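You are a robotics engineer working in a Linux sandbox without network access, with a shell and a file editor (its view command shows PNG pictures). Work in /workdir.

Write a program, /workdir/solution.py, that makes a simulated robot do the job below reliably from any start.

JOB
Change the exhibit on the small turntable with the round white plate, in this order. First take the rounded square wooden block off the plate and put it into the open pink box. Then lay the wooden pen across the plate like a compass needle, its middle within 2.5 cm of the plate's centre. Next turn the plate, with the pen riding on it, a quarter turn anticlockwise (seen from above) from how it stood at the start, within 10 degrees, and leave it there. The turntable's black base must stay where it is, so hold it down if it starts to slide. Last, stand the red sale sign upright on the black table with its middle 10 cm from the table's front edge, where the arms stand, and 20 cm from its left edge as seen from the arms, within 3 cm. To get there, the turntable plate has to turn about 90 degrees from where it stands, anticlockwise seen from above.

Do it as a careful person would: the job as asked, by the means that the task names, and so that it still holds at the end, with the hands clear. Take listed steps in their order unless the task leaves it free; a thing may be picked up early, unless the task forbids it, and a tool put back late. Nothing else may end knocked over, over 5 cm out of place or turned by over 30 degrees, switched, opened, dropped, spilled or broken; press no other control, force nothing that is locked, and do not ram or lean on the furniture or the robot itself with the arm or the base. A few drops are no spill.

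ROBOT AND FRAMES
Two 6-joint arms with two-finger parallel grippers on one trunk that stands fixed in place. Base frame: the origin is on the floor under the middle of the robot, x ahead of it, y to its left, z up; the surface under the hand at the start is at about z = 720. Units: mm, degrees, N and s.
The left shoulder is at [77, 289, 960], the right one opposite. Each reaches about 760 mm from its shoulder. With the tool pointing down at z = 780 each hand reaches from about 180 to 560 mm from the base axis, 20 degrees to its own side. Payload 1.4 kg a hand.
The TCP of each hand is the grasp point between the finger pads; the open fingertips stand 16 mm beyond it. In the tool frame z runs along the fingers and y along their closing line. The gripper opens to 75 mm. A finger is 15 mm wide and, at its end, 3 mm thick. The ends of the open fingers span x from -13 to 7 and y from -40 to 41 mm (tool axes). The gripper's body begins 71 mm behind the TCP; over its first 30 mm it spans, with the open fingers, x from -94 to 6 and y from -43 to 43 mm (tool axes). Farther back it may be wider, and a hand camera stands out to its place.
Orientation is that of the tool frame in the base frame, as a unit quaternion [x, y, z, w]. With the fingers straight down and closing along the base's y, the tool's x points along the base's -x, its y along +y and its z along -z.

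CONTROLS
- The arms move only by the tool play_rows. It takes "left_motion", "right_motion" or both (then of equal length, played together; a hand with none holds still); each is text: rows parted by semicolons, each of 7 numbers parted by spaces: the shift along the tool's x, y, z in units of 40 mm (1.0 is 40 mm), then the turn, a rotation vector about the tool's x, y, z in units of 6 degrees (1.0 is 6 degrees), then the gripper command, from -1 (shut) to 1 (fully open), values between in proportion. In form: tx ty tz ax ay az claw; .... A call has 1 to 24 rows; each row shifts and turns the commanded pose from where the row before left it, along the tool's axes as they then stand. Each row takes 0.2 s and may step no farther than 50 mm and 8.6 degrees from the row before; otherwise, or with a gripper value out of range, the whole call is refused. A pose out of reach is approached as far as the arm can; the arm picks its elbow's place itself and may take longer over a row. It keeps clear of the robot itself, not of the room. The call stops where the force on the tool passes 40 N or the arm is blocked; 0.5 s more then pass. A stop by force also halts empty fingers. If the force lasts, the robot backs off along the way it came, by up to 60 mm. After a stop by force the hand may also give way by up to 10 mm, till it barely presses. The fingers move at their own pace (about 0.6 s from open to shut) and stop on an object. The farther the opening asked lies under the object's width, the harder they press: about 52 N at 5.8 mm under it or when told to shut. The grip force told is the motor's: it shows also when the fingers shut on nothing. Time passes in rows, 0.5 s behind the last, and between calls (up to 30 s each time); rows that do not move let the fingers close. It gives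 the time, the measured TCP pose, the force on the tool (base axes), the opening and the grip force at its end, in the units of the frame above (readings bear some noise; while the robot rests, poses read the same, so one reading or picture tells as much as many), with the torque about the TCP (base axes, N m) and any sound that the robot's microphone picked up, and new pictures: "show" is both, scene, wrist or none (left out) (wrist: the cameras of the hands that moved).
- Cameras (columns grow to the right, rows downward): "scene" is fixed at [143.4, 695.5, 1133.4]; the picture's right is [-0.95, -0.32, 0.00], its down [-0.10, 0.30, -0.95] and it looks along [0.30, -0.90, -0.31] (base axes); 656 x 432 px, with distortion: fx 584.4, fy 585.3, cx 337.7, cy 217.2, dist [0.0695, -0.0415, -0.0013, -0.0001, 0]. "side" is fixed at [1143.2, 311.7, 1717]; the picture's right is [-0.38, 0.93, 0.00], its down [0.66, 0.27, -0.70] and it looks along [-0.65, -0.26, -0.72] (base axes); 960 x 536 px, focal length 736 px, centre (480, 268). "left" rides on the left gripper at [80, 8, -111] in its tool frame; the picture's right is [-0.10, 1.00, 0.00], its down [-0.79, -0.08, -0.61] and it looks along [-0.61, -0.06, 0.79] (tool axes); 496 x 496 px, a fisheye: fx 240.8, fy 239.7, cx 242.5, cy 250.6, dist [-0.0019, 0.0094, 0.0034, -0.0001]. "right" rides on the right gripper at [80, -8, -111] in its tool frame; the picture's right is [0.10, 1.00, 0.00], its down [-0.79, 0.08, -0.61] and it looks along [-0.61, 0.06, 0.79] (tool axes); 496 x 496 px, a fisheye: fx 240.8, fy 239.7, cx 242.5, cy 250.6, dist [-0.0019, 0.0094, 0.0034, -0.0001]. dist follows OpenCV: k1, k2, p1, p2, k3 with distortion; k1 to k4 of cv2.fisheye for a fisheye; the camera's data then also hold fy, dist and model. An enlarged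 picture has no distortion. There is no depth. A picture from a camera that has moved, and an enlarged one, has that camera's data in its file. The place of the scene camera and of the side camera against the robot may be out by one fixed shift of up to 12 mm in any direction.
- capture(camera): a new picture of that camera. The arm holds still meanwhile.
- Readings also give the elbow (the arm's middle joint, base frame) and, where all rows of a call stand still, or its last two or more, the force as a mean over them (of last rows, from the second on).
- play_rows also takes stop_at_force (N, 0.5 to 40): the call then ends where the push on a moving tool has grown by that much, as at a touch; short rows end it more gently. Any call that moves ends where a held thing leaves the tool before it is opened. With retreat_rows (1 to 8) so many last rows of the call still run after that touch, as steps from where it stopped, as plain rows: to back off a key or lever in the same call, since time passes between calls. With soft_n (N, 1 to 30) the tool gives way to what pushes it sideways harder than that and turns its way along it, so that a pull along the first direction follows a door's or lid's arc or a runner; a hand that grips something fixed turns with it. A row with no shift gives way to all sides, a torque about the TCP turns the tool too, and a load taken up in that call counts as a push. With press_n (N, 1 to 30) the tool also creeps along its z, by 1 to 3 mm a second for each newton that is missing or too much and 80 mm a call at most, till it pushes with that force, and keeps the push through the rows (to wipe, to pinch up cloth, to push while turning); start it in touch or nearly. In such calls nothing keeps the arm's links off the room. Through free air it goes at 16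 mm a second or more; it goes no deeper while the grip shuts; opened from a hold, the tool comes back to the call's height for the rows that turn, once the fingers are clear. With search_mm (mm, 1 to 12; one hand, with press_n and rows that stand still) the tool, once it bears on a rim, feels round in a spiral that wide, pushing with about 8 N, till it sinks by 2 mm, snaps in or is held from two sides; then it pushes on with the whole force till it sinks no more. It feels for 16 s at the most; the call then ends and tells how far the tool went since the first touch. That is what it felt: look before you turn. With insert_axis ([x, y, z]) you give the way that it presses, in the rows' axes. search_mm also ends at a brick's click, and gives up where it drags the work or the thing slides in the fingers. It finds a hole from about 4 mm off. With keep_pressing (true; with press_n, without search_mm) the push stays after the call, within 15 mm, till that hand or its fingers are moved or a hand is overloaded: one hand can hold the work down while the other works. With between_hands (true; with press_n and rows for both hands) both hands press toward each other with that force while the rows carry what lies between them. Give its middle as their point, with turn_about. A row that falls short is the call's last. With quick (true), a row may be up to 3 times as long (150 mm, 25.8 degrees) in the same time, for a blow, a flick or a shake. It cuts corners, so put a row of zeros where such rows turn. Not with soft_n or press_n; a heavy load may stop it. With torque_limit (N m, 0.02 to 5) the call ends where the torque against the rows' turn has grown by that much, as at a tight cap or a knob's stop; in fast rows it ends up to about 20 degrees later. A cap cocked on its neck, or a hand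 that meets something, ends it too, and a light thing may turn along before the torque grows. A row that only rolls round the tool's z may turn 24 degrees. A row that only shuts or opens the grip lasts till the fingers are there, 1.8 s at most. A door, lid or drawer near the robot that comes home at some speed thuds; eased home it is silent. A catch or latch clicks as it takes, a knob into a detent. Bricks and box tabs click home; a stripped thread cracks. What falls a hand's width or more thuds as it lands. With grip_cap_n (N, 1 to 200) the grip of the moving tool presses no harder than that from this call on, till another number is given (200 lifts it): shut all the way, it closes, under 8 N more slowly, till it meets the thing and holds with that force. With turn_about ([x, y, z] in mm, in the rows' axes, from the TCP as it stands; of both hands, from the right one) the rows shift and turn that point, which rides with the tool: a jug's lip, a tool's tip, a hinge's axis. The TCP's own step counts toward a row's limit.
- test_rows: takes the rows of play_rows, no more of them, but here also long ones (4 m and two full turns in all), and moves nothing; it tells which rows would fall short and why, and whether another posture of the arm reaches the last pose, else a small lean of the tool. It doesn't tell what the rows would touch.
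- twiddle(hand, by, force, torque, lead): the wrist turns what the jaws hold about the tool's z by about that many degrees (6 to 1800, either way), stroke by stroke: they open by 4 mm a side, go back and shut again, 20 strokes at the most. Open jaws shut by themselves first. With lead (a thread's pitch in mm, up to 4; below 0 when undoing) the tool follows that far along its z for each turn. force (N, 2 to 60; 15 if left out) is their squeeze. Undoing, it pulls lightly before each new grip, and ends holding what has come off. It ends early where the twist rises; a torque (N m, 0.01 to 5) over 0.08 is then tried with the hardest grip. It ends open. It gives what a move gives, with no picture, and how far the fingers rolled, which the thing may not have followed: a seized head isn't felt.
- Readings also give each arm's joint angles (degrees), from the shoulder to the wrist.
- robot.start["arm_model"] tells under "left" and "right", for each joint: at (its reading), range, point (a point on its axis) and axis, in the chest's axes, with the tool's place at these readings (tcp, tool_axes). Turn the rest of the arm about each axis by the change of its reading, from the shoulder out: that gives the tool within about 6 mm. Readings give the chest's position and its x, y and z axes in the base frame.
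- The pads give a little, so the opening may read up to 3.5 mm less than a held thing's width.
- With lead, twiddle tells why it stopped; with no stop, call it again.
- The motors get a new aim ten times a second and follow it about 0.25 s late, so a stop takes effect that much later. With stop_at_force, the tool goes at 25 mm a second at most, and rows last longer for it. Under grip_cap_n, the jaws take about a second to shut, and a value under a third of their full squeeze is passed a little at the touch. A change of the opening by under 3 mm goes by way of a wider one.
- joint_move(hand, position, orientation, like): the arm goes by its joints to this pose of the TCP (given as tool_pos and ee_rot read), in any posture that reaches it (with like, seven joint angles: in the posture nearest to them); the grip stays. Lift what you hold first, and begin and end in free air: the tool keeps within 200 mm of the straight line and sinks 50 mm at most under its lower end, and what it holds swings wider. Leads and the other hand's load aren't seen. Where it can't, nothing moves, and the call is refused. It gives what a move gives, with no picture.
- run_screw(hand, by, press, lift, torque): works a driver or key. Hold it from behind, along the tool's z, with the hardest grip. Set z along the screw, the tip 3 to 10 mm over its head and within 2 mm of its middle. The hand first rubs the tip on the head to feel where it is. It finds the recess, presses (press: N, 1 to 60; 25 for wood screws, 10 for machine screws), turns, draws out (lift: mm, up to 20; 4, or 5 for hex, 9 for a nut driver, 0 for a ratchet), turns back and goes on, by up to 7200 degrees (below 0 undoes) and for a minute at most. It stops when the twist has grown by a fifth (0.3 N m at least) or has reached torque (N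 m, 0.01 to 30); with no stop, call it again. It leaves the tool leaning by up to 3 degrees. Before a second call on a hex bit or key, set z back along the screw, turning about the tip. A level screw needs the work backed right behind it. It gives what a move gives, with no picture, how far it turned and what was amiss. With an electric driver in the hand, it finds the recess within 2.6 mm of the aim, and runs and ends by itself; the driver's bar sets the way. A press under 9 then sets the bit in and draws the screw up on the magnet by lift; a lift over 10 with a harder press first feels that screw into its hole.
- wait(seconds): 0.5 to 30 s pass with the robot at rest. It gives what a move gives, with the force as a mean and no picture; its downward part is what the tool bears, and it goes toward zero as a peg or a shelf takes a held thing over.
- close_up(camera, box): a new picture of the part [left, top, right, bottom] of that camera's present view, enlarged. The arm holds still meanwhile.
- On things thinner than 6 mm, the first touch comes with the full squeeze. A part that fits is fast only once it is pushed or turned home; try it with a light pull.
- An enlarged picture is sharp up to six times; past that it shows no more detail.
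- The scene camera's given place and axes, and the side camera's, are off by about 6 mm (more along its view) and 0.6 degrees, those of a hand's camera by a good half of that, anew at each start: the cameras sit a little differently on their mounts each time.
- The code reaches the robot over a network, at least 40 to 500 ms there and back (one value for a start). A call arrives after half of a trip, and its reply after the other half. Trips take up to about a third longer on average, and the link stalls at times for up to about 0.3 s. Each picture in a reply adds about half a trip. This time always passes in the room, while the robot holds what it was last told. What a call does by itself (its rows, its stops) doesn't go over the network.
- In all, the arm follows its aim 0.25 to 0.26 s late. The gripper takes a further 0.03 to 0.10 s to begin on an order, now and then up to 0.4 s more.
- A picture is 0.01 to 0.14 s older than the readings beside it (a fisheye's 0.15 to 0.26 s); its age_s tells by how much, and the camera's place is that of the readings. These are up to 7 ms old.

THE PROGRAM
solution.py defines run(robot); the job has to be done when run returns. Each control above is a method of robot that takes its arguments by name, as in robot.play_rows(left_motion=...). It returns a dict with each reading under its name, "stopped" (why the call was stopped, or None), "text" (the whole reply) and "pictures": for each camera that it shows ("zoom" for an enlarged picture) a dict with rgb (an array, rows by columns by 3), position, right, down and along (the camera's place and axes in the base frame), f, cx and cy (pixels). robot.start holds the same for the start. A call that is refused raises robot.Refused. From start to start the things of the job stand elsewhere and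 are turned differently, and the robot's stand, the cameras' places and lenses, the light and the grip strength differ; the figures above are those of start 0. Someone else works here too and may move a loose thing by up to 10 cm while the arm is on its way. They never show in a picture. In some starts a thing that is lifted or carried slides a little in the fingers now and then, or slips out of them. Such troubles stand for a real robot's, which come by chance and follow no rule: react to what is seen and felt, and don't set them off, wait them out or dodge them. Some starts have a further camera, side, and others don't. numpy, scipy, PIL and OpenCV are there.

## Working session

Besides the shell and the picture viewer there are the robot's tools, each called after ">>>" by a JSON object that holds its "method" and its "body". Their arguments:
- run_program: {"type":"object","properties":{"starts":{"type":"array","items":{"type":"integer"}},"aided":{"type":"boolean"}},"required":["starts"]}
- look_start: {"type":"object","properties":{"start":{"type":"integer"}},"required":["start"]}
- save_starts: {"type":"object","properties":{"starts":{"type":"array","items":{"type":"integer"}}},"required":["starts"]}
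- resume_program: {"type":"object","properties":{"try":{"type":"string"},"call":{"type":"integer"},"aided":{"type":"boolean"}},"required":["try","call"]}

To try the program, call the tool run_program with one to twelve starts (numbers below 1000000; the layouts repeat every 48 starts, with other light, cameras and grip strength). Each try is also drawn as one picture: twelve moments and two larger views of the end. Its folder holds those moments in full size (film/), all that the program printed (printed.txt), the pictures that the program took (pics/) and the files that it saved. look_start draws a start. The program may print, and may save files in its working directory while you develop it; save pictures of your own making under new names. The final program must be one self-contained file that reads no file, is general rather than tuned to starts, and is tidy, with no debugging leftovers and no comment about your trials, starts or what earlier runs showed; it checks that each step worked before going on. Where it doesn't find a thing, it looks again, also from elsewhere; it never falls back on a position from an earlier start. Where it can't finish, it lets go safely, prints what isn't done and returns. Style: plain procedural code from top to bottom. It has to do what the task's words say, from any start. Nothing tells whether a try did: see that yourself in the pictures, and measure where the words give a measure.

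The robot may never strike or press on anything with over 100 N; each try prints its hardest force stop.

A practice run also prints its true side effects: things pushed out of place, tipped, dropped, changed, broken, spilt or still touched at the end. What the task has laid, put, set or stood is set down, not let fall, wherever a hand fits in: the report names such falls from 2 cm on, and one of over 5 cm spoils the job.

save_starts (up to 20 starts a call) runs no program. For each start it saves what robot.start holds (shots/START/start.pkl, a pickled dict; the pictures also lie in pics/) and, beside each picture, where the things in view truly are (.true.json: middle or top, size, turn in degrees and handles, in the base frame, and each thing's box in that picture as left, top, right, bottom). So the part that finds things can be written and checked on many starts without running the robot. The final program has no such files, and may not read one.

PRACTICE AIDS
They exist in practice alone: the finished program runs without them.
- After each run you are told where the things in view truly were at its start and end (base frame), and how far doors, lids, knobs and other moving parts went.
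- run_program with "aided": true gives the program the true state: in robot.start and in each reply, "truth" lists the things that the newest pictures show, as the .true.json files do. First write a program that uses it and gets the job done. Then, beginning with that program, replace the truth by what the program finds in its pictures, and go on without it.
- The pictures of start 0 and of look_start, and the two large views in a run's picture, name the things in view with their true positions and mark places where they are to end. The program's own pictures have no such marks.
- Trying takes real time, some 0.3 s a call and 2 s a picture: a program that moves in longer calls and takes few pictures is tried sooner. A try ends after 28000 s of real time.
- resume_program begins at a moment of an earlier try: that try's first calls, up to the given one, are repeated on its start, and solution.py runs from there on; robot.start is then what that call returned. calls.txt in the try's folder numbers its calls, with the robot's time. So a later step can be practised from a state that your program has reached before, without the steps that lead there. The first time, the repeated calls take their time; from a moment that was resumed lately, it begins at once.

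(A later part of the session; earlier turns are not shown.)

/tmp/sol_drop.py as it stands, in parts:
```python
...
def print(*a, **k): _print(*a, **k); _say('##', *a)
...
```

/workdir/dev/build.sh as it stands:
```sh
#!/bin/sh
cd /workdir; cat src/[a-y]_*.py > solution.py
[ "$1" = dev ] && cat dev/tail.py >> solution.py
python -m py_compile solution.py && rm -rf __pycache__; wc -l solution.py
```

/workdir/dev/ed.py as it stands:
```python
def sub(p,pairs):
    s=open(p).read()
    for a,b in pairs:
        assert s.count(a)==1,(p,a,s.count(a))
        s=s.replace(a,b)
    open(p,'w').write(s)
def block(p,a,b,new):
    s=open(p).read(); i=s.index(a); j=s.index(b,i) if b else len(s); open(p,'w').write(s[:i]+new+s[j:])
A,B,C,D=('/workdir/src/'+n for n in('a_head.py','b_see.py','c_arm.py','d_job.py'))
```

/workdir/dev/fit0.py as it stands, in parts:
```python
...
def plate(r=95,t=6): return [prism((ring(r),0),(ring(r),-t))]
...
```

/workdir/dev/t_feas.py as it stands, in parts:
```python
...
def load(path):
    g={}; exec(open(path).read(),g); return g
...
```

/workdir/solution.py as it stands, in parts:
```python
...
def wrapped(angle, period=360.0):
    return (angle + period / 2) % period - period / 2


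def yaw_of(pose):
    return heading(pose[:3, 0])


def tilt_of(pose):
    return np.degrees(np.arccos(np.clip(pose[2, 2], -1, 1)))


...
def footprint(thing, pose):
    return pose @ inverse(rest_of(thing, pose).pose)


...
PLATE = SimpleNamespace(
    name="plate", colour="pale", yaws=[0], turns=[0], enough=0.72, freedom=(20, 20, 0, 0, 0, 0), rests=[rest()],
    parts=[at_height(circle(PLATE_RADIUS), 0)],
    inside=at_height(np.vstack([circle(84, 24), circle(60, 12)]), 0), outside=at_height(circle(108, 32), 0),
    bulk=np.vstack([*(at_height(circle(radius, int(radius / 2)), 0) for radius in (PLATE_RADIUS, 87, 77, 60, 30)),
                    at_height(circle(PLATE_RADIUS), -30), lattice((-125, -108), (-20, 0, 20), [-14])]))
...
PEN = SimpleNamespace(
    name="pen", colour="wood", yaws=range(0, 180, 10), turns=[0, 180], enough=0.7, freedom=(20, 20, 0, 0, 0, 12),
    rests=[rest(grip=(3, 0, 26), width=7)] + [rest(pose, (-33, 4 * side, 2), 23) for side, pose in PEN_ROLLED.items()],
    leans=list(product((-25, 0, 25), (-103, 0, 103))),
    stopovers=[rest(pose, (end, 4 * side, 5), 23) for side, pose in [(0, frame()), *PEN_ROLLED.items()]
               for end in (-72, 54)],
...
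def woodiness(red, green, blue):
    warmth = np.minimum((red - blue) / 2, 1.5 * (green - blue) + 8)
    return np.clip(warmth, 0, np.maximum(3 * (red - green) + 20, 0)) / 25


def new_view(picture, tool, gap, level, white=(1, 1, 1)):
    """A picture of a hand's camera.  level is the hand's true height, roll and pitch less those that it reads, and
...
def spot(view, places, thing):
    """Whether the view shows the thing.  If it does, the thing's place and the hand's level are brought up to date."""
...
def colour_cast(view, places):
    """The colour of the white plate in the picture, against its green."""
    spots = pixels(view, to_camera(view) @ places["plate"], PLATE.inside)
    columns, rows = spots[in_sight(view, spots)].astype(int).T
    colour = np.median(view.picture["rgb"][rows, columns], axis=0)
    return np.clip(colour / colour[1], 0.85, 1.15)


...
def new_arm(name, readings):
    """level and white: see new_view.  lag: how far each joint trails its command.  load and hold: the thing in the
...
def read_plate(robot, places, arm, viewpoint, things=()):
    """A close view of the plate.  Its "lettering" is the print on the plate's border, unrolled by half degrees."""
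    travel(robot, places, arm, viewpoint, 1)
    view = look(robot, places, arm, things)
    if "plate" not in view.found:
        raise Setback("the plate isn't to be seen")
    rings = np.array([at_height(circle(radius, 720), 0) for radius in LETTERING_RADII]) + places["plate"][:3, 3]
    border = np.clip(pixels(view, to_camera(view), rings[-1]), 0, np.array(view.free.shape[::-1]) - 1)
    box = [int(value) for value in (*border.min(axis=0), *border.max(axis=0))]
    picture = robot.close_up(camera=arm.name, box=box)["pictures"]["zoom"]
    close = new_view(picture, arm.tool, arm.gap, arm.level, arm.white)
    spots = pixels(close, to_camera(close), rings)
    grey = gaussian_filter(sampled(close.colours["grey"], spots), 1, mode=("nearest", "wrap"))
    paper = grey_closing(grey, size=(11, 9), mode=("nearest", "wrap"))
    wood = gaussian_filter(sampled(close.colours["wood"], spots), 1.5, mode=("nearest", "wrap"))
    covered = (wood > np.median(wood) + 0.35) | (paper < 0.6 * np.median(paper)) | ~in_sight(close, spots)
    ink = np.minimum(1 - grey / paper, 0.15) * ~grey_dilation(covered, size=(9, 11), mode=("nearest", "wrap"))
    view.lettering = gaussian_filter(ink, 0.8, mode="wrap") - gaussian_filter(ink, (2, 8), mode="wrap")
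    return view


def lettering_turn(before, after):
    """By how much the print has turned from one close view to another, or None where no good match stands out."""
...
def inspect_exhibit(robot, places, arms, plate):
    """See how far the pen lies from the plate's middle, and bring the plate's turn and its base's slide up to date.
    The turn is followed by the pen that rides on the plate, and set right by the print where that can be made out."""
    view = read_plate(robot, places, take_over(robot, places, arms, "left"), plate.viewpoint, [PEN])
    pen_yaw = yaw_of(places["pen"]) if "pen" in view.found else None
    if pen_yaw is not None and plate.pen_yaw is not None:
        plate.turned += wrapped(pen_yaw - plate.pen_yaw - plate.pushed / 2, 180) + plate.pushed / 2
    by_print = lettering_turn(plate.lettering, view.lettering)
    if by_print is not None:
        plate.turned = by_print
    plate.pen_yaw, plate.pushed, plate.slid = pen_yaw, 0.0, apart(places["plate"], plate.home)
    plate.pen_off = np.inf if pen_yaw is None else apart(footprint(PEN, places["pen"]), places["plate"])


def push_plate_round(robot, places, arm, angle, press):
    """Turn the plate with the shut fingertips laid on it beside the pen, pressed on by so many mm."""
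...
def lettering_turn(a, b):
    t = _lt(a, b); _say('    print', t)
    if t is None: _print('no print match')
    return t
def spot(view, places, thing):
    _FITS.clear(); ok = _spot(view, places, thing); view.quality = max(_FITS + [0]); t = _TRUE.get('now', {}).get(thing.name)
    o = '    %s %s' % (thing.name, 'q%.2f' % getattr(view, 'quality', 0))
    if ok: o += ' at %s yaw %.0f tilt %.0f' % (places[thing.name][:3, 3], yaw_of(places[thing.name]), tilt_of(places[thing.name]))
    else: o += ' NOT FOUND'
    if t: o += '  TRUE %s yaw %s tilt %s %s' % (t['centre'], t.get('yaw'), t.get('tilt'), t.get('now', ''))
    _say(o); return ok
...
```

```bash
cd /workdir && for v in "215,20,2" "225,20,1.5" "200,25,2"; do IFS=, read a b c <<< "$v"; echo $v; python dev/t_ws2.py v$a "
def woodiness(red, green, blue):
    warmth = np.minimum((red - blue) / 2, 1.5 * (green - blue) + 8)*(1+np.clip((green-$a)/$b,0,$c))
    return np.clip(warmth, 0, np.maximum(3 * (red - green) + 20, 0)) / 25
"; done; python - <<'E'
import pickle,numpy as np,collections
d=pickle.load(open('/workdir/dev/ws.pkl','rb')); o=pickle.load(open('/workdir/dev/ws_old.pkl','rb'))
for v in 'v215','v225','v200':
    n=pickle.load(open('/workdir/dev/ws_%s.pkl'%v,'rb'))
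    print(v,'gained',collections.Counter((d[i]['name'],d[i]['thing']) for i in range(len(d)) if n[i,0]>o[i,0]),'lost',collections.Counter((d[i]['name'],d[i]['thing']) for i in range(len(d)) if n[i,0]<o[i,0]))
print(collections.Counter((d[i]['name'],d[i]['thing']) for i in range(len(d)) if not o[i,0]))
E
```

```text
215,20,2
pen 141 found 119 pos>30 0 median 3.3 yaw>15 0 tilt wrong 5
block 145 found 123 pos>30 1 median 6.8 yaw>15 5 tilt wrong 0
225,20,1.5
pen 141 found 117 pos>30 0 median 3.3 yaw>15 0 tilt wrong 6
block 145 found 123 pos>30 0 median 7.0 yaw>15 2 tilt wrong 0
200,25,2
pen 141 found 118 pos>30 0 median 3.3 yaw>15 0 tilt wrong 3
block 145 found 116 pos>30 1 median 6.3 yaw>15 5 tilt wrong 0
v215 gained Counter({('036_start1029', 'pen'): 8, ('028_start154', 'block'): 3, ('023_start128', 'block'): 1, ('035_start1029', 'block'): 1, ('035_start1029', 'pen'): 1, ('036_start1029', 'block'): 1}) lost Counter({('018_start61', 'block'): 1, ('028_start160', 'block'): 1})
v225 gained Counter({('036_start1029', 'pen'): 6, ('028_start154', 'block'): 2, ('035_start1029', 'block'): 1, ('035_start1029', 'pen'): 1, ('036_start1029', 'block'): 1}) lost Counter()
v200 gained Counter({('036_start1029', 'pen'): 7, ('023_start128', 'block'): 2, ('028_start154', 'block'): 2, ('035_start1029', 'pen'): 1, ('036_start1029', 'block'): 1}) lost Counter({('018_start73', 'block'): 1, ('018_start76', 'block'): 1, ('019_start80', 'block'): 1, ('020_start95', 'block'): 1, ('020_start99', 'block'): 1, ('028_start160', 'block'): 1, ('029_start176', 'block'): 1, ('030_start184', 'block'): 1})
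Counter({('036_start1029', 'pen'): 28, ('023_start128', 'block'): 8, ('022_start116', 'block'): 7, ('028_start154', 'block'): 5, ('035_start1029', 'pen'): 2, ('016_start26', 'block'): 1, ('016_start40', 'block'): 1, ('028_start162', 'block'): 1, ('035_start1029', 'block'): 1, ('036_start1029', 'block'): 1, ('037_start1026', 'block'): 1, ('037_start1026', 'pen'): 1})
```

```bash
cd /workdir && cat > /tmp/e.py <<'E'
exec(open('dev/ed.py').read())
sub(B,[('''def woodiness(red, green, blue):
    warmth = np.minimum((red - blue) / 2, 1.5 * (green - blue) + 8)
''','''def woodiness(red, green, blue):
    """How much like wood a colour is, allowing for its paling where the picture is overexposed."""
    warmth = np.minimum((red - blue) / 2, 1.5 * (green - blue) + 8) * np.interp(green, (225, 255), (1, 2.5))
''')])
E
python /tmp/e.py; dev/build.sh; cat > dev/t_zoom.py <<'E'
exec(open('solution.py').read())
import pickle,sys
np.set_printoptions(precision=1, suppress=True, linewidth=200)
_f=fit; Q=[]
def fit(*a,**k):
    r=_f(*a,**k); Q.append(r); return r
for run in sys.argv[1:]:
  start, log = pickle.load(open('runs/%s/log.pkl'%run,'rb'))
  for n in range(2,len(log)):
    if log[n][0]!='close_up': continue
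    arm=new_arm('left',log[n-2][2]); places={}
    v=new_view(log[n-1][2]['pictures']['left'],arm.tool,arm.gap,(-4,3,1)); spot(v,places,PLATE); w=colour_cast(v,places)
    t=[t for t in log[n-1][2]['truth'] if t['name']=='wooden pen' and 'centre' in t]; o=[n+1,t and (t[0]['centre'],t[0]['yaw'],t[0]['tilt'])]
    for pic in log[n-1][2]['pictures']['left'],log[n][2]['pictures']['zoom']:
        c=new_view(pic,arm.tool,arm.gap,v.level,w); c.doubt=v.doubt; pl=dict(places); Q.clear(); ok=spot(c,pl,PEN)
        o+=['| q%.2f'%max([0]+[r.quality for r in Q if ok or 1]), ok and ((footprint(PEN,pl['pen'])-pl['plate'])[:2,3],round(yaw_of(pl['pen']),1),round(tilt_of(pl['pen'])))]
    print(*o)
E
python dev/t_zoom.py 036_start1029 037_start1026
```

```text
1359 solution.py
11 ([527.0, 337.0, 728.0], 5.0, 103) | q0.57 False | q0.00 False
38 ([475.0, -3.0, 771.0], -50.0, 103) | q1.26 (array([ 0.7, -1.2]), np.float64(-51.7), 103) | q1.38 (array([ 0.6, -0.4]), np.float64(-51.4), 103)
41 ([475.0, -3.0, 771.0], -50.0, 103) | q1.27 (array([ 0.8, -1.1]), np.float64(-51.3), 103) | q1.34 (array([ 1.1, -1.1]), np.float64(-51.2), 103)
51 ([482.0, -5.0, 771.0], 35.0, 103) | q0.85 (array([-2.6,  2.3]), np.float64(33.9), 0) | q1.14 (array([ 0.4, -1.4]), np.float64(33.8), 103)
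109 ([482.0, -5.0, 771.0], 35.0, 103) | q0.85 (array([ 0.3, -2.4]), np.float64(34.1), 103) | q1.14 (array([ 0.9, -1.6]), np.float64(33.9), 103)
142 ([482.0, -5.0, 771.0], 35.0, 103) | q1.15 (array([ 0.5, -2.2]), np.float64(34.1), 103) | q1.13 (array([ 0.7, -1.5]), np.float64(33.8), 103)
152 ([485.0, 1.0, 771.0], 118.0, 103) | q1.03 (array([  4.1, -17.3]), np.float64(-63.4), 0) | q1.11 (array([ 1.9, -1.7]), np.float64(116.2), 103)
164 ([485.0, 2.0, 771.0], 125.0, 103) | q1.01 (array([  4.3, -15.3]), np.float64(-57.0), 0) | q1.20 (array([ 1.8, -1.6]), np.float64(123.3), 103)
203 ([485.0, 2.0, 771.0], 125.0, 103) | q1.05 (array([-2.7, -4.2]), np.float64(122.9), 0) | q1.13 (array([-2.5, -4. ]), np.float64(123.0), 0)
10 ([478.0, 244.0, 728.0], 26.0, 103) | q0.49 False | q0.00 False
39 ([426.0, -102.0, 771.0], -39.0, 103) | q1.43 (array([ 1.4, -0.8]), np.float64(-40.8), 103) | q1.33 (array([0.9, 0. ]), np.float64(-40.6), 103)
43 ([426.0, -102.0, 771.0], -39.0, 103) | q1.42 (array([ 1.3, -1. ]), np.float64(-40.9), 103) | q1.32 (array([ 1.1, -0.2]), np.float64(-40.6), 103)
53 ([432.0, -104.0, 771.0], 43.0, 103) | q1.33 (array([-0.2, -2.4]), np.float64(41.3), 103) | q1.23 (array([-0.2, -1.9]), np.float64(41.6), 103)
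65 ([432.0, -104.0, 771.0], 49.0, 103) | q1.32 (array([-0.1, -3. ]), np.float64(47.6), 103) | q1.25 (array([-0.2, -1.9]), np.float64(47.8), 103)
106 ([432.0, -104.0, 771.0], 49.0, 103) | q1.34 (array([-0.2, -3. ]), np.float64(47.8), 103) | q1.25 (array([-0.4, -1.8]), np.float64(48.0), 103)
```

```bash
cd /workdir && cat > /tmp/e.py <<'E'
exec(open('dev/ed.py').read())
sub(D,[('''    close = new_view(picture, arm.tool, arm.gap, arm.level, arm.white)
''','''    close = new_view(picture, arm.tool, arm.gap, arm.level, arm.white)
    close.doubt = view.doubt
    view.found += [thing.name for thing in things if spot(close, places, thing)]
'''),
('''    The turn is followed by the pen that rides on the plate, and set right by the print where that can be made out."""''',
'''    The turn is told by the print, failing that by the pen that rides on the plate, and failing that by the stroke."""'''),
('''    if pen_yaw is not None and plate.pen_yaw is not None:
        plate.turned += wrapped(pen_yaw - plate.pen_yaw - plate.pushed / 2, 180) + plate.pushed / 2
    by_print = lettering_turn(plate.lettering, view.lettering)
    if by_print is not None:
        plate.turned = by_print
''','''    by_print = lettering_turn(plate.lettering, view.lettering)
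    if by_print is not None:
        plate.turned = by_print
    elif pen_yaw is not None and plate.pen_yaw is not None:
        plate.turned += wrapped(pen_yaw - plate.pen_yaw - plate.pushed / 2, 180) + plate.pushed / 2
    else:
        plate.turned += plate.pushed
''')])
E
python /tmp/e.py; dev/build.sh dev && printf '\ndef box_the_block(*a): pass\n' >> solution.py
```

```text
1427 solution.py
```

>>> {"method": "resume_program", "body": {"try": "035_start1029", "call": 44, "aided": true}}

```text
start 1029: the program ran to its end; ended at 257 s after 111 calls; force stops 0; side effects: none; picture: runs/038_start1029/film.png
truly, at the start (base frame, mm): wooden soap bar middle [480.0, -10.0, 782.0], turned -90.0 degrees; gift box top [432.0, -315.0, 724.0], turned 83.0 degrees; wooden pen middle [516.0, 245.0, 741.0], turned 0.0 degrees; show turntable top top [480.0, 0.0, 762.0], turned -90.0 degrees; turntable plate middle [480.0, 0.0, 758.0], turned to 0.0 degrees (shut 0.0, open 360.0); sale sign middle [753.0, 179.0, 805.0], turned -90.0 degrees; display table front strip top [405.0, -250.0, 720.0], turned -90.0 degrees; show turntable middle [461.0, 0.0, 736.0], turned -90.0 degrees; turntable key middle [368.0, 0.0, 745.0], slid to -0.0 (shut 0.0, open 3.0); gift box middle [432.0, -315.0, 746.0], turned 83.0 degrees
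truly, at the end (base frame, mm): wooden soap bar middle [430.0, -316.0, 743.0], turned -179.0 degrees; gift box top [432.0, -315.0, 724.0], turned 83.0 degrees; wooden pen middle [479.0, -9.0, 771.0], turned 58.0 degrees; show turntable top top [480.0, 0.0, 762.0], turned -1.0 degrees; turntable plate middle [480.0, 0.0, 758.0], turned to 88.9 degrees (shut 0.0, open 360.0); sale sign middle [366.0, 229.0, 805.0], turned -76.0 degrees; display table front strip top [405.0, -250.0, 720.0], turned -90.0 degrees; show turntable middle [461.0, 0.0, 736.0], turned -90.0 degrees; gift box middle [432.0, -315.0, 746.0], turned 83.0 degrees; turntable key middle [368.0, 0.0, 745.0], slid to -0.0 (shut 0.0, open 3.0); near case latch middle [733.0, -274.0, 888.0], turned to 176.0 degrees (shut 0.0, open 176.0); near stay arm middle [588.0, -644.0, 982.0], turned to -0.0 degrees (shut -4.0, open 175.0)
truly, parts that move: turntable plate turns from 0 (shut) to 360 (open) degrees: 0 at the start, -2.4 to 88.9 on the way, 88.9 at the end; turntable key slides from 0 (shut) to 3 (open) mm: -0 at the start, -0 to -0 on the way, -0 at the end; near case latch turns from 0 (shut) to 176 (open) degrees: 176 at the start, 176 to 176 on the way, 176 at the end; near stay arm turns from -4 (shut) to 175 (open) degrees: -0 at the start, -0 to -0 on the way, -0 at the end
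no print match
no print match
no print match
done
calls 111 pictures 32 cpu 35
```

```bash
cd /workdir && dev/build.sh dev && cp -r src dev/src_v8
```

```text
1427 solution.py
```

>>> {"method": "run_program", "body": {"starts": [190,191,192,193,194,195,196,197,198,199,200,201], "aided": true}}

```text
start 190: the program ran to its end; ended at 293 s after 159 calls; force stops 0; side effects: none; picture: runs/039_start190/film.png
truly, at the start (base frame, mm): wooden soap bar middle [430.0, -10.0, 782.0], turned -90.0 degrees; gift box top [382.0, -197.0, 724.0], turned -16.0 degrees; wooden pen middle [338.0, 178.0, 741.0], turned 0.0 degrees; show turntable top top [430.0, 0.0, 762.0], turned -90.0 degrees; turntable plate middle [430.0, 0.0, 758.0], turned to 0.0 degrees (shut 0.0, open 360.0); sale sign middle [648.0, 206.0, 805.0], turned -90.0 degrees; display table front strip top [355.0, -250.0, 720.0], turned -90.0 degrees; show turntable middle [411.0, 0.0, 736.0], turned -90.0 degrees; turntable key middle [318.0, 0.0, 745.0], slid to -0.0 (shut 0.0, open 3.0); near stay arm middle [538.0, -644.0, 982.0], turned to -0.0 degrees (shut -4.0, open 175.0); gift box middle [382.0, -197.0, 746.0], turned -16.0 degrees; wooden perfume bottle middle [656.0, -604.0, 928.0], turned 92.0 degrees; perfume bottle cap middle [656.0, -641.0, 916.0], turned 90.0 degrees; near case latch middle [683.0, -274.0, 888.0], turned to 176.0 degrees (shut 0.0, open 176.0); near stay link middle [541.0, -766.0, 1077.0], turned to -0.0 degrees (shut 0.0, open 178.0)
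truly, at the end (base frame, mm): wooden soap bar middle [383.0, -197.0, 743.0], turned -174.0 degrees; gift box top [382.0, -197.0, 724.0], turned -16.0 degrees; wooden pen middle [429.0, -1.0, 783.0], turned 36.0 degrees; show turntable top top [430.0, 0.0, 762.0], turned 0.0 degrees; turntable plate middle [430.0, 0.0, 758.0], turned to 90.5 degrees (shut 0.0, open 360.0); sale sign middle [311.0, 232.0, 805.0], turned -89.0 degrees; display table front strip top [355.0, -250.0, 720.0], turned -90.0 degrees; show turntable middle [411.0, 0.0, 736.0], turned -90.0 degrees; gift box middle [382.0, -197.0, 746.0], turned -16.0 degrees; near case latch middle [683.0, -274.0, 888.0], turned to 176.0 degrees (shut 0.0, open 176.0); turntable key middle [318.0, 0.0, 745.0], slid to -0.0 (shut 0.0, open 3.0); near stay arm middle [538.0, -644.0, 982.0], turned to -0.0 degrees (shut -4.0, open 175.0); wooden perfume bottle middle [656.0, -604.0, 928.0], turned 92.0 degrees; large wooden spanner middle [737.0, -468.0, 931.0], turned 1.0 degrees
truly, parts that move: turntable plate turns from 0 (shut) to 360 (open) degrees: 0 at the start, -0.1 to 91.5 on the way, 90.5 at the end; turntable key slides from 0 (shut) to 3 (open) mm: -0 at the start, -0 to -0 on the way, -0 at the end; near stay arm turns from -4 (shut) to 175 (open) degrees: -0 at the start, -0 to -0 on the way, -0 at the end; near case latch turns from 0 (shut) to 176 (open) degrees: 176 at the start, 176 to 176 on the way, 176 at the end; near stay link turns from 0 (shut) to 178 (open) degrees: -0 at the start, -0 to -0 on the way, -0 at the end
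setback: the right arm was stopped: stopped in row 8 (right hand): the held thing left the tool; the commanded pose is now the measured one
study q1.07 [421. -17. 778.] y-85 t3 TRUE ([433.0, -29.0, 782.0], -88.0, 0)
done
calls 159 pictures 43 cpu 41

start 191: the program ran to its end; ended at 279 s after 161 calls; force stops 0; side effects: none; picture: runs/039_start191/film.png
truly, at the start (base frame, mm): wooden soap bar middle [430.0, -110.0, 782.0], turned -90.0 degrees; gift box top [301.0, -372.0, 724.0], turned 94.0 degrees; wooden pen middle [412.0, 215.0, 741.0], turned 0.0 degrees; show turntable top top [430.0, -100.0, 762.0], turned -90.0 degrees; turntable plate middle [430.0, -100.0, 758.0], turned to 0.0 degrees (shut 0.0, open 360.0); sale sign middle [608.0, 77.0, 805.0], turned -90.0 degrees; display table front strip top [355.0, -350.0, 720.0], turned -90.0 degrees; show turntable middle [411.0, -100.0, 736.0], turned -90.0 degrees; turntable key middle [318.0, -100.0, 745.0], slid to -0.0 (shut 0.0, open 3.0); gift box middle [301.0, -372.0, 746.0], turned 94.0 degrees
truly, at the end (base frame, mm): wooden soap bar middle [299.0, -373.0, 743.0], turned -131.0 degrees; gift box top [301.0, -372.0, 724.0], turned 94.0 degrees; wooden pen middle [427.0, -100.0, 783.0], turned 43.0 degrees; show turntable top top [430.0, -100.0, 762.0], turned 0.0 degrees; turntable plate middle [430.0, -100.0, 758.0], turned to 90.2 degrees (shut 0.0, open 360.0); sale sign middle [312.0, 111.0, 805.0], turned -89.0 degrees; display table front strip top [355.0, -350.0, 720.0], turned -90.0 degrees; show turntable middle [411.0, -100.0, 736.0], turned -90.0 degrees; gift box middle [301.0, -372.0, 746.0], turned 94.0 degrees; turntable key middle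 [318.0, -100.0, 745.0], slid to -0.0 (shut 0.0, open 3.0); near case latch middle [683.0, -374.0, 888.0], turned to 176.0 degrees (shut 0.0, open 176.0)
truly, parts that move: turntable plate turns from 0 (shut) to 360 (open) degrees: 0 at the start, -4.7 to 90.2 on the way, 90.2 at the end; turntable key slides from 0 (shut) to 3 (open) mm: -0 at the start, -0 to -0 on the way, -0 at the end; near case latch turns from 0 (shut) to 176 (open) degrees: 176 at the start, 176 to 176 on the way, 176 at the end
setback: the fingers missed the block
study q1.08 [476. -83. 779.] y-84 t3 TRUE ([468.0, -81.0, 782.0], -80.0, 0)
done
calls 161 pictures 44 cpu 45

start 192: the program ran to its end; ended at 190 s after 123 calls; force stops 0; side effects: none; picture: runs/039_start192/film.png
truly, at the start (base frame, mm): wooden soap bar middle [430.0, -60.0, 782.0], turned -90.0 degrees; gift box top [357.0, -353.0, 724.0], turned 156.0 degrees; wooden pen middle [468.0, 128.0, 741.0], turned 0.0 degrees; show turntable top top [430.0, -50.0, 762.0], turned -90.0 degrees; turntable plate middle [430.0, -50.0, 758.0], turned to 0.0 degrees (shut 0.0, open 360.0); sale sign middle [600.0, -12.0, 805.0], turned -90.0 degrees; display table front strip top [355.0, -300.0, 720.0], turned -90.0 degrees; show turntable middle [411.0, -50.0, 736.0], turned -90.0 degrees; turntable key middle [318.0, -50.0, 745.0], slid to -0.0 (shut 0.0, open 3.0); gift box middle [357.0, -353.0, 746.0], turned 156.0 degrees; near case latch middle [683.0, -324.0, 888.0], turned to 176.0 degrees (shut 0.0, open 176.0)
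truly, at the end (base frame, mm): wooden soap bar middle [354.0, -353.0, 743.0], turned 175.0 degrees; gift box top [357.0, -353.0, 724.0], turned 156.0 degrees; wooden pen middle [426.0, -51.0, 783.0], turned 34.0 degrees; show turntable top top [430.0, -50.0, 762.0], turned -1.0 degrees; turntable plate middle [430.0, -50.0, 758.0], turned to 89.0 degrees (shut 0.0, open 360.0); sale sign middle [317.0, 165.0, 805.0], turned -89.0 degrees; display table front strip top [355.0, -300.0, 720.0], turned -90.0 degrees; show turntable middle [411.0, -50.0, 736.0], turned -90.0 degrees; gift box middle [357.0, -353.0, 746.0], turned 156.0 degrees; turntable key middle [318.0, -50.0, 745.0], slid to -0.0 (shut 0.0, open 3.0); near case latch middle [683.0, -324.0, 888.0], turned to 176.0 degrees (shut 0.0, open 176.0); near stay arm middle [538.0, -694.0, 982.0], turned to -0.0 degrees (shut -4.0, open 175.0)
truly, parts that move: turntable plate turns from 0 (shut) to 360 (open) degrees: 0 at the start, -5 to 89 on the way, 89 at the end; turntable key slides from 0 (shut) to 3 (open) mm: -0 at the start, -0 to -0 on the way, -0 at the end; near case latch turns from 0 (shut) to 176 (open) degrees: 176 at the start, 176 to 176 on the way, 176 at the end; near stay arm turns from -4 (shut) to 175 (open) degrees: -0 at the start, -0 to -0 on the way, -0 at the end
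done
calls 123 pictures 32 cpu 24

start 193: the program ran to its end; ended at 290 s after 172 calls; force stops 0; side effects: none; picture: runs/039_start193/film.png
truly, at the start (base frame, mm): wooden soap bar middle [430.0, -60.0, 782.0], turned -90.0 degrees; gift box top [384.0, -394.0, 724.0], turned -29.0 degrees; wooden pen middle [434.0, 246.0, 741.0], turned 0.0 degrees; show turntable top top [430.0, -50.0, 762.0], turned -90.0 degrees; turntable plate middle [430.0, -50.0, 758.0], turned to 0.0 degrees (shut 0.0, open 360.0); sale sign middle [569.0, -31.0, 805.0], turned -90.0 degrees; display table front strip top [355.0, -300.0, 720.0], turned -90.0 degrees; show turntable middle [411.0, -50.0, 736.0], turned -90.0 degrees; turntable key middle [318.0, -50.0, 745.0], slid to -0.0 (shut 0.0, open 3.0); gift box middle [384.0, -394.0, 746.0], turned -29.0 degrees; near case latch middle [683.0, -324.0, 888.0], turned to 176.0 degrees (shut 0.0, open 176.0)
truly, at the end (base frame, mm): wooden soap bar middle [381.0, -395.0, 743.0], turned 173.0 degrees; gift box top [384.0, -394.0, 724.0], turned -29.0 degrees; wooden pen middle [428.0, -52.0, 783.0], turned 45.0 degrees; show turntable top top [430.0, -50.0, 762.0], turned -1.0 degrees; turntable plate middle [430.0, -50.0, 758.0], turned to 88.8 degrees (shut 0.0, open 360.0); sale sign middle [314.0, 177.0, 805.0], turned -90.0 degrees; display table front strip top [355.0, -300.0, 720.0], turned -90.0 degrees; show turntable middle [411.0, -50.0, 736.0], turned -90.0 degrees; gift box middle [384.0, -394.0, 746.0], turned -29.0 degrees; turntable key middle [318.0, -50.0, 745.0], slid to -0.0 (shut 0.0, open 3.0); near case latch middle [683.0, -324.0, 888.0], turned to 176.0 degrees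 (shut 0.0, open 176.0); near stay arm middle [538.0, -694.0, 982.0], turned to -0.0 degrees (shut -4.0, open 175.0)
truly, parts that move: turntable plate turns from 0 (shut) to 360 (open) degrees: 0 at the start, -2.6 to 88.8 on the way, 88.8 at the end; turntable key slides from 0 (shut) to 3 (open) mm: -0 at the start, -0 to -0 on the way, -0 at the end; near case latch turns from 0 (shut) to 176 (open) degrees: 176 at the start, 176 to 176 on the way, 176 at the end; near stay arm turns from -4 (shut) to 175 (open) degrees: -0 at the start, -0 to -0 on the way, -0 at the end
setback: the sign isn't at its place
done
calls 172 pictures 40 cpu 30

start 194: the program ran to its end; ended at 212 s after 126 calls; force stops 0; side effects: none; picture: runs/039_start194/film.png
truly, at the start (base frame, mm): wooden soap bar middle [430.0, -10.0, 782.0], turned -90.0 degrees; gift box top [304.0, -289.0, 724.0], turned 44.0 degrees; wooden pen middle [317.0, 143.0, 741.0], turned 0.0 degrees; show turntable top top [430.0, 0.0, 762.0], turned -90.0 degrees; turntable plate middle [430.0, 0.0, 758.0], turned to 0.0 degrees (shut 0.0, open 360.0); sale sign middle [606.0, -13.0, 805.0], turned -90.0 degrees; display table front strip top [355.0, -250.0, 720.0], turned -90.0 degrees; show turntable middle [411.0, 0.0, 736.0], turned -90.0 degrees; turntable key middle [318.0, 0.0, 745.0], slid to -0.0 (shut 0.0, open 3.0); gift box middle [304.0, -289.0, 746.0], turned 44.0 degrees; near case latch middle [683.0, -274.0, 888.0], turned to 176.0 degrees (shut 0.0, open 176.0)
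truly, at the end (base frame, mm): wooden soap bar middle [305.0, -291.0, 743.0], turned -115.0 degrees; gift box top [304.0, -289.0, 724.0], turned 44.0 degrees; wooden pen middle [430.0, 0.0, 783.0], turned 47.0 degrees; show turntable top top [430.0, 0.0, 762.0], turned -1.0 degrees; turntable plate middle [430.0, 0.0, 758.0], turned to 88.7 degrees (shut 0.0, open 360.0); sale sign middle [311.0, 232.0, 805.0], turned -80.0 degrees; display table front strip top [355.0, -250.0, 720.0], turned -90.0 degrees; show turntable middle [411.0, 0.0, 736.0], turned -90.0 degrees; gift box middle [304.0, -289.0, 746.0], turned 44.0 degrees; near case latch middle [683.0, -274.0, 888.0], turned to 176.0 degrees (shut 0.0, open 176.0); turntable key middle [318.0, 0.0, 745.0], slid to -0.0 (shut 0.0, open 3.0); near stay arm middle [538.0, -644.0, 982.0], turned to -0.0 degrees (shut -4.0, open 175.0); wooden perfume bottle middle [656.0, -604.0, 928.0], turned 92.0 degrees; large wooden spanner middle [737.0, -468.0, 931.0], turned 1.0 degrees
truly, parts that move: turntable plate turns from 0 (shut) to 360 (open) degrees: 0 at the start, -4 to 89.9 on the way, 88.7 at the end; turntable key slides from 0 (shut) to 3 (open) mm: -0 at the start, -0 to -0 on the way, -0 at the end; near case latch turns from 0 (shut) to 176 (open) degrees: 176 at the start, 176 to 176 on the way, 176 at the end; near stay arm turns from -4 (shut) to 175 (open) degrees: -0 at the start, -0 to -0 on the way, -0 at the end
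done
calls 126 pictures 33 cpu 25

start 195: the program ran to its end; ended at 262 s after 163 calls; force stops 0; side effects: none; picture: runs/039_start195/film.png
truly, at the start (base frame, mm): wooden soap bar middle [430.0, -110.0, 782.0], turned -90.0 degrees; gift box top [337.0, -400.0, 724.0], turned -5.0 degrees; wooden pen middle [321.0, 122.0, 741.0], turned 0.0 degrees; show turntable top top [430.0, -100.0, 762.0], turned -90.0 degrees; turntable plate middle [430.0, -100.0, 758.0], turned to 0.0 degrees (shut 0.0, open 360.0); sale sign middle [672.0, 37.0, 805.0], turned -90.0 degrees; display table front strip top [355.0, -350.0, 720.0], turned -90.0 degrees; show turntable middle [411.0, -100.0, 736.0], turned -90.0 degrees; turntable key middle [318.0, -100.0, 745.0], slid to -0.0 (shut 0.0, open 3.0); gift box middle [337.0, -400.0, 746.0], turned -5.0 degrees
truly, at the end (base frame, mm): wooden soap bar middle [334.0, -401.0, 743.0], turned 168.0 degrees; gift box top [337.0, -400.0, 724.0], turned -5.0 degrees; wooden pen middle [425.0, -96.0, 783.0], turned 37.0 degrees; show turntable top top [430.0, -100.0, 762.0], turned 0.0 degrees; turntable plate middle [430.0, -100.0, 758.0], turned to 89.8 degrees (shut 0.0, open 360.0); sale sign middle [314.0, 125.0, 805.0], turned -90.0 degrees; display table front strip top [355.0, -350.0, 720.0], turned -90.0 degrees; show turntable middle [411.0, -100.0, 736.0], turned -90.0 degrees; gift box middle [337.0, -400.0, 746.0], turned -5.0 degrees; turntable key middle [318.0, -100.0, 745.0], slid to -0.0 (shut 0.0, open 3.0); near case latch middle [683.0, -374.0, 888.0], turned to 176.0 degrees (shut 0.0, open 176.0)
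truly, parts that move: turntable plate turns from 0 (shut) to 360 (open) degrees: 0 at the start, -0.1 to 90.2 on the way, 89.8 at the end; turntable key slides from 0 (shut) to 3 (open) mm: -0 at the start, -0 to -0 on the way, -0 at the end; near case latch turns from 0 (shut) to 176 (open) degrees: 176 at the start, 176 to 176 on the way, 176 at the end; near stay arm turns from -4 (shut) to 175 (open) degrees: -0 at the start, -0 to -0 on the way, -0 at the end
setback: the sign isn't at its place
done
calls 163 pictures 39 cpu 33

start 196: the program ran to its end; ended at 230 s after 144 calls; force stops 0; side effects: none; picture: runs/039_start196/film.png
truly, at the start (base frame, mm): wooden soap bar middle [430.0, -10.0, 782.0], turned -90.0 degrees; gift box top [289.0, -322.0, 724.0], turned -33.0 degrees; wooden pen middle [397.0, 124.0, 741.0], turned 0.0 degrees; show turntable top top [430.0, 0.0, 762.0], turned -90.0 degrees; turntable plate middle [430.0, 0.0, 758.0], turned to 0.0 degrees (shut 0.0, open 360.0); sale sign middle [651.0, -20.0, 805.0], turned -90.0 degrees; display table front strip top [355.0, -250.0, 720.0], turned -90.0 degrees; show turntable middle [411.0, 0.0, 736.0], turned -90.0 degrees; turntable key middle [318.0, 0.0, 745.0], slid to -0.0 (shut 0.0, open 3.0); gift box middle [289.0, -322.0, 746.0], turned -33.0 degrees; near case latch middle [683.0, -274.0, 888.0], turned to 176.0 degrees (shut 0.0, open 176.0)
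truly, at the end (base frame, mm): wooden soap bar middle [290.0, -324.0, 743.0], turned 107.0 degrees; gift box top [289.0, -322.0, 724.0], turned -33.0 degrees; wooden pen middle [427.0, 0.0, 783.0], turned 51.0 degrees; show turntable top top [430.0, 0.0, 762.0], turned -1.0 degrees; turntable plate middle [430.0, 0.0, 758.0], turned to 89.2 degrees (shut 0.0, open 360.0); sale sign middle [318.0, 219.0, 805.0], turned -68.0 degrees; display table front strip top [355.0, -250.0, 720.0], turned -90.0 degrees; show turntable middle [411.0, 0.0, 736.0], turned -90.0 degrees; gift box middle [289.0, -322.0, 746.0], turned -33.0 degrees; near case latch middle [683.0, -274.0, 888.0], turned to 176.0 degrees (shut 0.0, open 176.0); turntable key middle [318.0, 0.0, 745.0], slid to -0.0 (shut 0.0, open 3.0); near stay arm middle [538.0, -644.0, 982.0], turned to -0.0 degrees (shut -4.0, open 175.0); wooden perfume bottle middle [656.0, -604.0, 928.0], turned 92.0 degrees; large wooden spanner middle [737.0, -468.0, 931.0], turned 1.0 degrees
truly, parts that move: turntable plate turns from 0 (shut) to 360 (open) degrees: 0 at the start, -2.6 to 89.2 on the way, 89.2 at the end; turntable key slides from 0 (shut) to 3 (open) mm: -0 at the start, -0 to -0 on the way, -0 at the end; near case latch turns from 0 (shut) to 176 (open) degrees: 176 at the start, 176 to 176 on the way, 176 at the end; near stay arm turns from -4 (shut) to 175 (open) degrees: -0 at the start, -0 to -0 on the way, -0 at the end
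done
calls 144 pictures 35 cpu 27

start 197: the program ran to its end; ended at 273 s after 154 calls; force stops 0; side effects: none; picture: runs/039_start197/film.png
truly, at the start (base frame, mm): wooden soap bar middle [430.0, -60.0, 782.0], turned -90.0 degrees; gift box top [345.0, -305.0, 724.0], turned 115.0 degrees; wooden pen middle [371.0, 240.0, 741.0], turned 0.0 degrees; show turntable top top [430.0, -50.0, 762.0], turned -90.0 degrees; turntable plate middle [430.0, -50.0, 758.0], turned to 0.0 degrees (shut 0.0, open 360.0); sale sign middle [662.0, 78.0, 805.0], turned -90.0 degrees; display table front strip top [355.0, -300.0, 720.0], turned -90.0 degrees; show turntable middle [411.0, -50.0, 736.0], turned -90.0 degrees; turntable key middle [318.0, -50.0, 745.0], slid to -0.0 (shut 0.0, open 3.0); gift box middle [345.0, -305.0, 746.0], turned 115.0 degrees; near case latch middle [683.0, -324.0, 888.0], turned to 176.0 degrees (shut 0.0, open 176.0)
truly, at the end (base frame, mm): wooden soap bar middle [342.0, -306.0, 743.0], turned -179.0 degrees; gift box top [345.0, -305.0, 724.0], turned 115.0 degrees; wooden pen middle [428.0, -47.0, 771.0], turned 93.0 degrees; show turntable top top [430.0, -50.0, 762.0], turned 0.0 degrees; turntable plate middle [430.0, -50.0, 758.0], turned to 89.6 degrees (shut 0.0, open 360.0); sale sign middle [308.0, 185.0, 805.0], turned -89.0 degrees; display table front strip top [355.0, -300.0, 720.0], turned -90.0 degrees; show turntable middle [411.0, -50.0, 736.0], turned -90.0 degrees; gift box middle [345.0, -305.0, 746.0], turned 115.0 degrees; turntable key middle [318.0, -50.0, 745.0], slid to -0.0 (shut 0.0, open 3.0); near case latch middle [683.0, -324.0, 888.0], turned to 176.0 degrees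 (shut 0.0, open 176.0); near stay arm middle [538.0, -694.0, 982.0], turned to -0.0 degrees (shut -4.0, open 175.0)
truly, parts that move: turntable plate turns from 0 (shut) to 360 (open) degrees: 0 at the start, -0.3 to 89.6 on the way, 89.6 at the end; turntable key slides from 0 (shut) to 3 (open) mm: -0 at the start, -0 to -0 on the way, -0 at the end; near case latch turns from 0 (shut) to 176 (open) degrees: 176 at the start, 176 to 176 on the way, 176 at the end; near stay arm turns from -4 (shut) to 175 (open) degrees: -0 at the start, -0 to -0 on the way, -0 at the end
setback: the fingers missed the pen
study q0.96 [326. 178. 727.] y2 t103 TRUE ([317.0, 175.0, 728.0], 0.0, 103)
no print match
no print match
no print match
no print match
done
calls 154 pictures 41 cpu 48

start 198: the program ran to its end; ended at 213 s after 133 calls; force stops 0; side effects: none; picture: runs/039_start198/film.png
truly, at the start (base frame, mm): wooden soap bar middle [430.0, -60.0, 782.0], turned -90.0 degrees; gift box top [360.0, -344.0, 724.0], turned 148.0 degrees; wooden pen middle [330.0, 190.0, 741.0], turned 0.0 degrees; show turntable top top [430.0, -50.0, 762.0], turned -90.0 degrees; turntable plate middle [430.0, -50.0, 758.0], turned to 0.0 degrees (shut 0.0, open 360.0); sale sign middle [529.0, 103.0, 805.0], turned -90.0 degrees; display table front strip top [355.0, -300.0, 720.0], turned -90.0 degrees; show turntable middle [411.0, -50.0, 736.0], turned -90.0 degrees; turntable key middle [318.0, -50.0, 745.0], slid to -0.0 (shut 0.0, open 3.0); gift box middle [360.0, -344.0, 746.0], turned 148.0 degrees; near case latch middle [683.0, -324.0, 888.0], turned to 176.0 degrees (shut 0.0, open 176.0)
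truly, at the end (base frame, mm): wooden soap bar middle [355.0, -345.0, 743.0], turned 176.0 degrees; gift box top [360.0, -344.0, 724.0], turned 148.0 degrees; wooden pen middle [428.0, -47.0, 783.0], turned 45.0 degrees; show turntable top top [430.0, -50.0, 762.0], turned 1.0 degrees; turntable plate middle [430.0, -50.0, 758.0], turned to 91.4 degrees (shut 0.0, open 360.0); sale sign middle [311.0, 169.0, 805.0], turned -89.0 degrees; display table front strip top [355.0, -300.0, 720.0], turned -90.0 degrees; show turntable middle [411.0, -50.0, 736.0], turned -90.0 degrees; gift box middle [360.0, -344.0, 746.0], turned 148.0 degrees; turntable key middle [318.0, -50.0, 745.0], slid to -0.0 (shut 0.0, open 3.0); near case latch middle [683.0, -324.0, 888.0], turned to 176.0 degrees (shut 0.0, open 176.0); near stay arm middle [538.0, -694.0, 982.0], turned to -0.0 degrees (shut -4.0, open 175.0)
truly, parts that move: turntable plate turns from 0 (shut) to 360 (open) degrees: 0 at the start, -6.3 to 91.4 on the way, 91.4 at the end; turntable key slides from 0 (shut) to 3 (open) mm: -0 at the start, -0 to -0 on the way, -0 at the end; near case latch turns from 0 (shut) to 176 (open) degrees: 176 at the start, 176 to 176 on the way, 176 at the end; near stay arm turns from -4 (shut) to 175 (open) degrees: -0 at the start, -0 to -0 on the way, -0 at the end
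done
calls 133 pictures 32 cpu 25

start 199: the program ran to its end; ended at 256 s after 152 calls; force stops 0; side effects: none; picture: runs/039_start199/film.png
truly, at the start (base frame, mm): wooden soap bar middle [430.0, -60.0, 782.0], turned -90.0 degrees; gift box top [288.0, -247.0, 724.0], turned 169.0 degrees; wooden pen middle [457.0, 219.0, 741.0], turned 0.0 degrees; show turntable top top [430.0, -50.0, 762.0], turned -90.0 degrees; turntable plate middle [430.0, -50.0, 758.0], turned to 0.0 degrees (shut 0.0, open 360.0); sale sign middle [559.0, 141.0, 805.0], turned -90.0 degrees; display table front strip top [355.0, -300.0, 720.0], turned -90.0 degrees; show turntable middle [411.0, -50.0, 736.0], turned -90.0 degrees; turntable key middle [318.0, -50.0, 745.0], slid to -0.0 (shut 0.0, open 3.0); gift box middle [288.0, -247.0, 746.0], turned 169.0 degrees; near case latch middle [683.0, -324.0, 888.0], turned to 176.0 degrees (shut 0.0, open 176.0)
truly, at the end (base frame, mm): wooden soap bar middle [285.0, -248.0, 743.0], turned -107.0 degrees; gift box top [288.0, -247.0, 724.0], turned 169.0 degrees; wooden pen middle [426.0, -52.0, 783.0], turned 55.0 degrees; show turntable top top [430.0, -50.0, 762.0], turned 0.0 degrees; turntable plate middle [430.0, -50.0, 758.0], turned to 90.4 degrees (shut 0.0, open 360.0); sale sign middle [312.0, 173.0, 805.0], turned -90.0 degrees; display table front strip top [355.0, -300.0, 720.0], turned -90.0 degrees; show turntable middle [411.0, -50.0, 736.0], turned -90.0 degrees; gift box middle [288.0, -247.0, 746.0], turned 169.0 degrees; turntable key middle [318.0, -50.0, 745.0], slid to -0.0 (shut 0.0, open 3.0); near case latch middle [683.0, -324.0, 888.0], turned to 176.0 degrees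 (shut 0.0, open 176.0); near stay arm middle [538.0, -694.0, 982.0], turned to -0.0 degrees (shut -4.0, open 175.0)
truly, parts that move: turntable plate turns from 0 (shut) to 360 (open) degrees: 0 at the start, -5.5 to 90.4 on the way, 90.4 at the end; turntable key slides from 0 (shut) to 3 (open) mm: -0 at the start, -0 to -0 on the way, -0 at the end; near case latch turns from 0 (shut) to 176 (open) degrees: 176 at the start, 176 to 176 on the way, 176 at the end; near stay arm turns from -4 (shut) to 175 (open) degrees: -0 at the start, -0 to -0 on the way, -0 at the end
setback: the fingers missed the block
study q1.07 [425. -26. 777.] y-95 t0 TRUE ([420.0, -31.0, 782.0], -92.0, 0)
done
calls 152 pictures 41 cpu 47

start 200: the program ran to its end; ended at 250 s after 139 calls; force stops 0; side effects: none; picture: runs/039_start200/film.png
truly, at the start (base frame, mm): wooden soap bar middle [480.0, -10.0, 782.0], turned -90.0 degrees; gift box top [431.0, -166.0, 724.0], turned -178.0 degrees; wooden pen middle [425.0, 148.0, 741.0], turned 0.0 degrees; show turntable top top [480.0, 0.0, 762.0], turned -90.0 degrees; turntable plate middle [480.0, 0.0, 758.0], turned to 0.0 degrees (shut 0.0, open 360.0); sale sign middle [748.0, 127.0, 805.0], turned -90.0 degrees; display table front strip top [405.0, -250.0, 720.0], turned -90.0 degrees; show turntable middle [461.0, 0.0, 736.0], turned -90.0 degrees; turntable key middle [368.0, 0.0, 745.0], slid to -0.0 (shut 0.0, open 3.0); gift box middle [431.0, -166.0, 746.0], turned -178.0 degrees; near case latch middle [733.0, -274.0, 888.0], turned to 176.0 degrees (shut 0.0, open 176.0)
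truly, at the end (base frame, mm): wooden soap bar middle [429.0, -166.0, 743.0], turned -170.0 degrees; gift box top [431.0, -166.0, 724.0], turned -178.0 degrees; wooden pen middle [479.0, -1.0, 783.0], turned 53.0 degrees; show turntable top top [480.0, 0.0, 762.0], turned 2.0 degrees; turntable plate middle [480.0, 0.0, 758.0], turned to 92.5 degrees (shut 0.0, open 360.0); sale sign middle [362.0, 212.0, 805.0], turned -77.0 degrees; display table front strip top [405.0, -250.0, 720.0], turned -90.0 degrees; show turntable middle [461.0, 0.0, 736.0], turned -90.0 degrees; gift box middle [431.0, -166.0, 746.0], turned -178.0 degrees; turntable key middle [368.0, 0.0, 745.0], slid to -0.0 (shut 0.0, open 3.0); near case latch middle [733.0, -274.0, 888.0], turned to 176.0 degrees (shut 0.0, open 176.0); near stay arm middle [588.0, -644.0, 982.0], turned to -0.0 degrees (shut -4.0, open 175.0)
truly, parts that move: turntable plate turns from 0 (shut) to 360 (open) degrees: 0 at the start, -3.1 to 92.5 on the way, 92.5 at the end; turntable key slides from 0 (shut) to 3 (open) mm: -0 at the start, -0 to -0 on the way, -0 at the end; near case latch turns from 0 (shut) to 176 (open) degrees: 176 at the start, 176 to 176 on the way, 176 at the end; near stay arm turns from -4 (shut) to 175 (open) degrees: -0 at the start, -0 to -0 on the way, -0 at the end
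done
calls 139 pictures 35 cpu 26

start 201: the program ran to its end; ended at 379 s after 209 calls; force stops 0; side effects: none; picture: runs/039_start201/film.png
truly, at the start (base frame, mm): wooden soap bar middle [430.0, 40.0, 782.0], turned -90.0 degrees; gift box top [303.0, -279.0, 724.0], turned -140.0 degrees; wooden pen middle [352.0, 179.0, 741.0], turned 0.0 degrees; show turntable top top [430.0, 50.0, 762.0], turned -90.0 degrees; turntable plate middle [430.0, 50.0, 758.0], turned to 0.0 degrees (shut 0.0, open 360.0); sale sign middle [714.0, 154.0, 805.0], turned -90.0 degrees; display table front strip top [355.0, -200.0, 720.0], turned -90.0 degrees; show turntable middle [411.0, 50.0, 736.0], turned -90.0 degrees; turntable key middle [318.0, 50.0, 745.0], slid to -0.0 (shut 0.0, open 3.0); gift box middle [303.0, -279.0, 746.0], turned -140.0 degrees; near case latch middle [683.0, -224.0, 888.0], turned to 176.0 degrees (shut 0.0, open 176.0)
truly, at the end (base frame, mm): wooden soap bar middle [302.0, -285.0, 743.0], turned -118.0 degrees; gift box top [303.0, -279.0, 724.0], turned -140.0 degrees; wooden pen middle [429.0, 48.0, 783.0], turned 50.0 degrees; show turntable top top [430.0, 50.0, 762.0], turned -2.0 degrees; turntable plate middle [430.0, 50.0, 758.0], turned to 87.7 degrees (shut 0.0, open 360.0); sale sign middle [310.0, 273.0, 805.0], turned -89.0 degrees; display table front strip top [355.0, -200.0, 720.0], turned -90.0 degrees; show turntable middle [411.0, 50.0, 736.0], turned -90.0 degrees; gift box middle [303.0, -279.0, 746.0], turned -140.0 degrees; turntable key middle [318.0, 50.0, 745.0], slid to -0.0 (shut 0.0, open 3.0); near stay arm middle [538.0, -594.0, 982.0], turned to -0.0 degrees (shut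 -4.0, open 175.0); near case latch middle [683.0, -224.0, 888.0], turned to 176.0 degrees (shut 0.0, open 176.0); wooden perfume bottle middle [657.0, -554.0, 928.0], turned 92.0 degrees; large wooden spanner middle [738.0, -418.0, 931.0], turned 1.0 degrees; perfume bottle cap middle [657.0, -591.0, 916.0], turned 90.0 degrees
truly, parts that move: turntable plate turns from 0 (shut) to 360 (open) degrees: 0 at the start, -9.7 to 87.7 on the way, 87.7 at the end; turntable key slides from 0 (shut) to 3 (open) mm: -0 at the start, -0 to -0 on the way, -0 at the end; near case latch turns from 0 (shut) to 176 (open) degrees: 176 at the start, 176 to 176 on the way, 176 at the end; near stay arm turns from -4 (shut) to 175 (open) degrees: -0 at the start, -0 to -0 on the way, -0 at the end
setback: the fingers missed the block
study q1.08 [458.  86. 778.] y97 t3 TRUE ([460.0, 81.0, 782.0], -82.0, 0)
setback: the right arm was stopped: stopped in row 1 (right hand): the held thing left the tool; the commanded pose is now the measured one
study q1.09 [450.  94. 776.] y97 t3 TRUE ([462.0, 83.0, 782.0], -81.0, 0)
setback: the sign isn't at its place
done
calls 209 pictures 57 cpu 69
```

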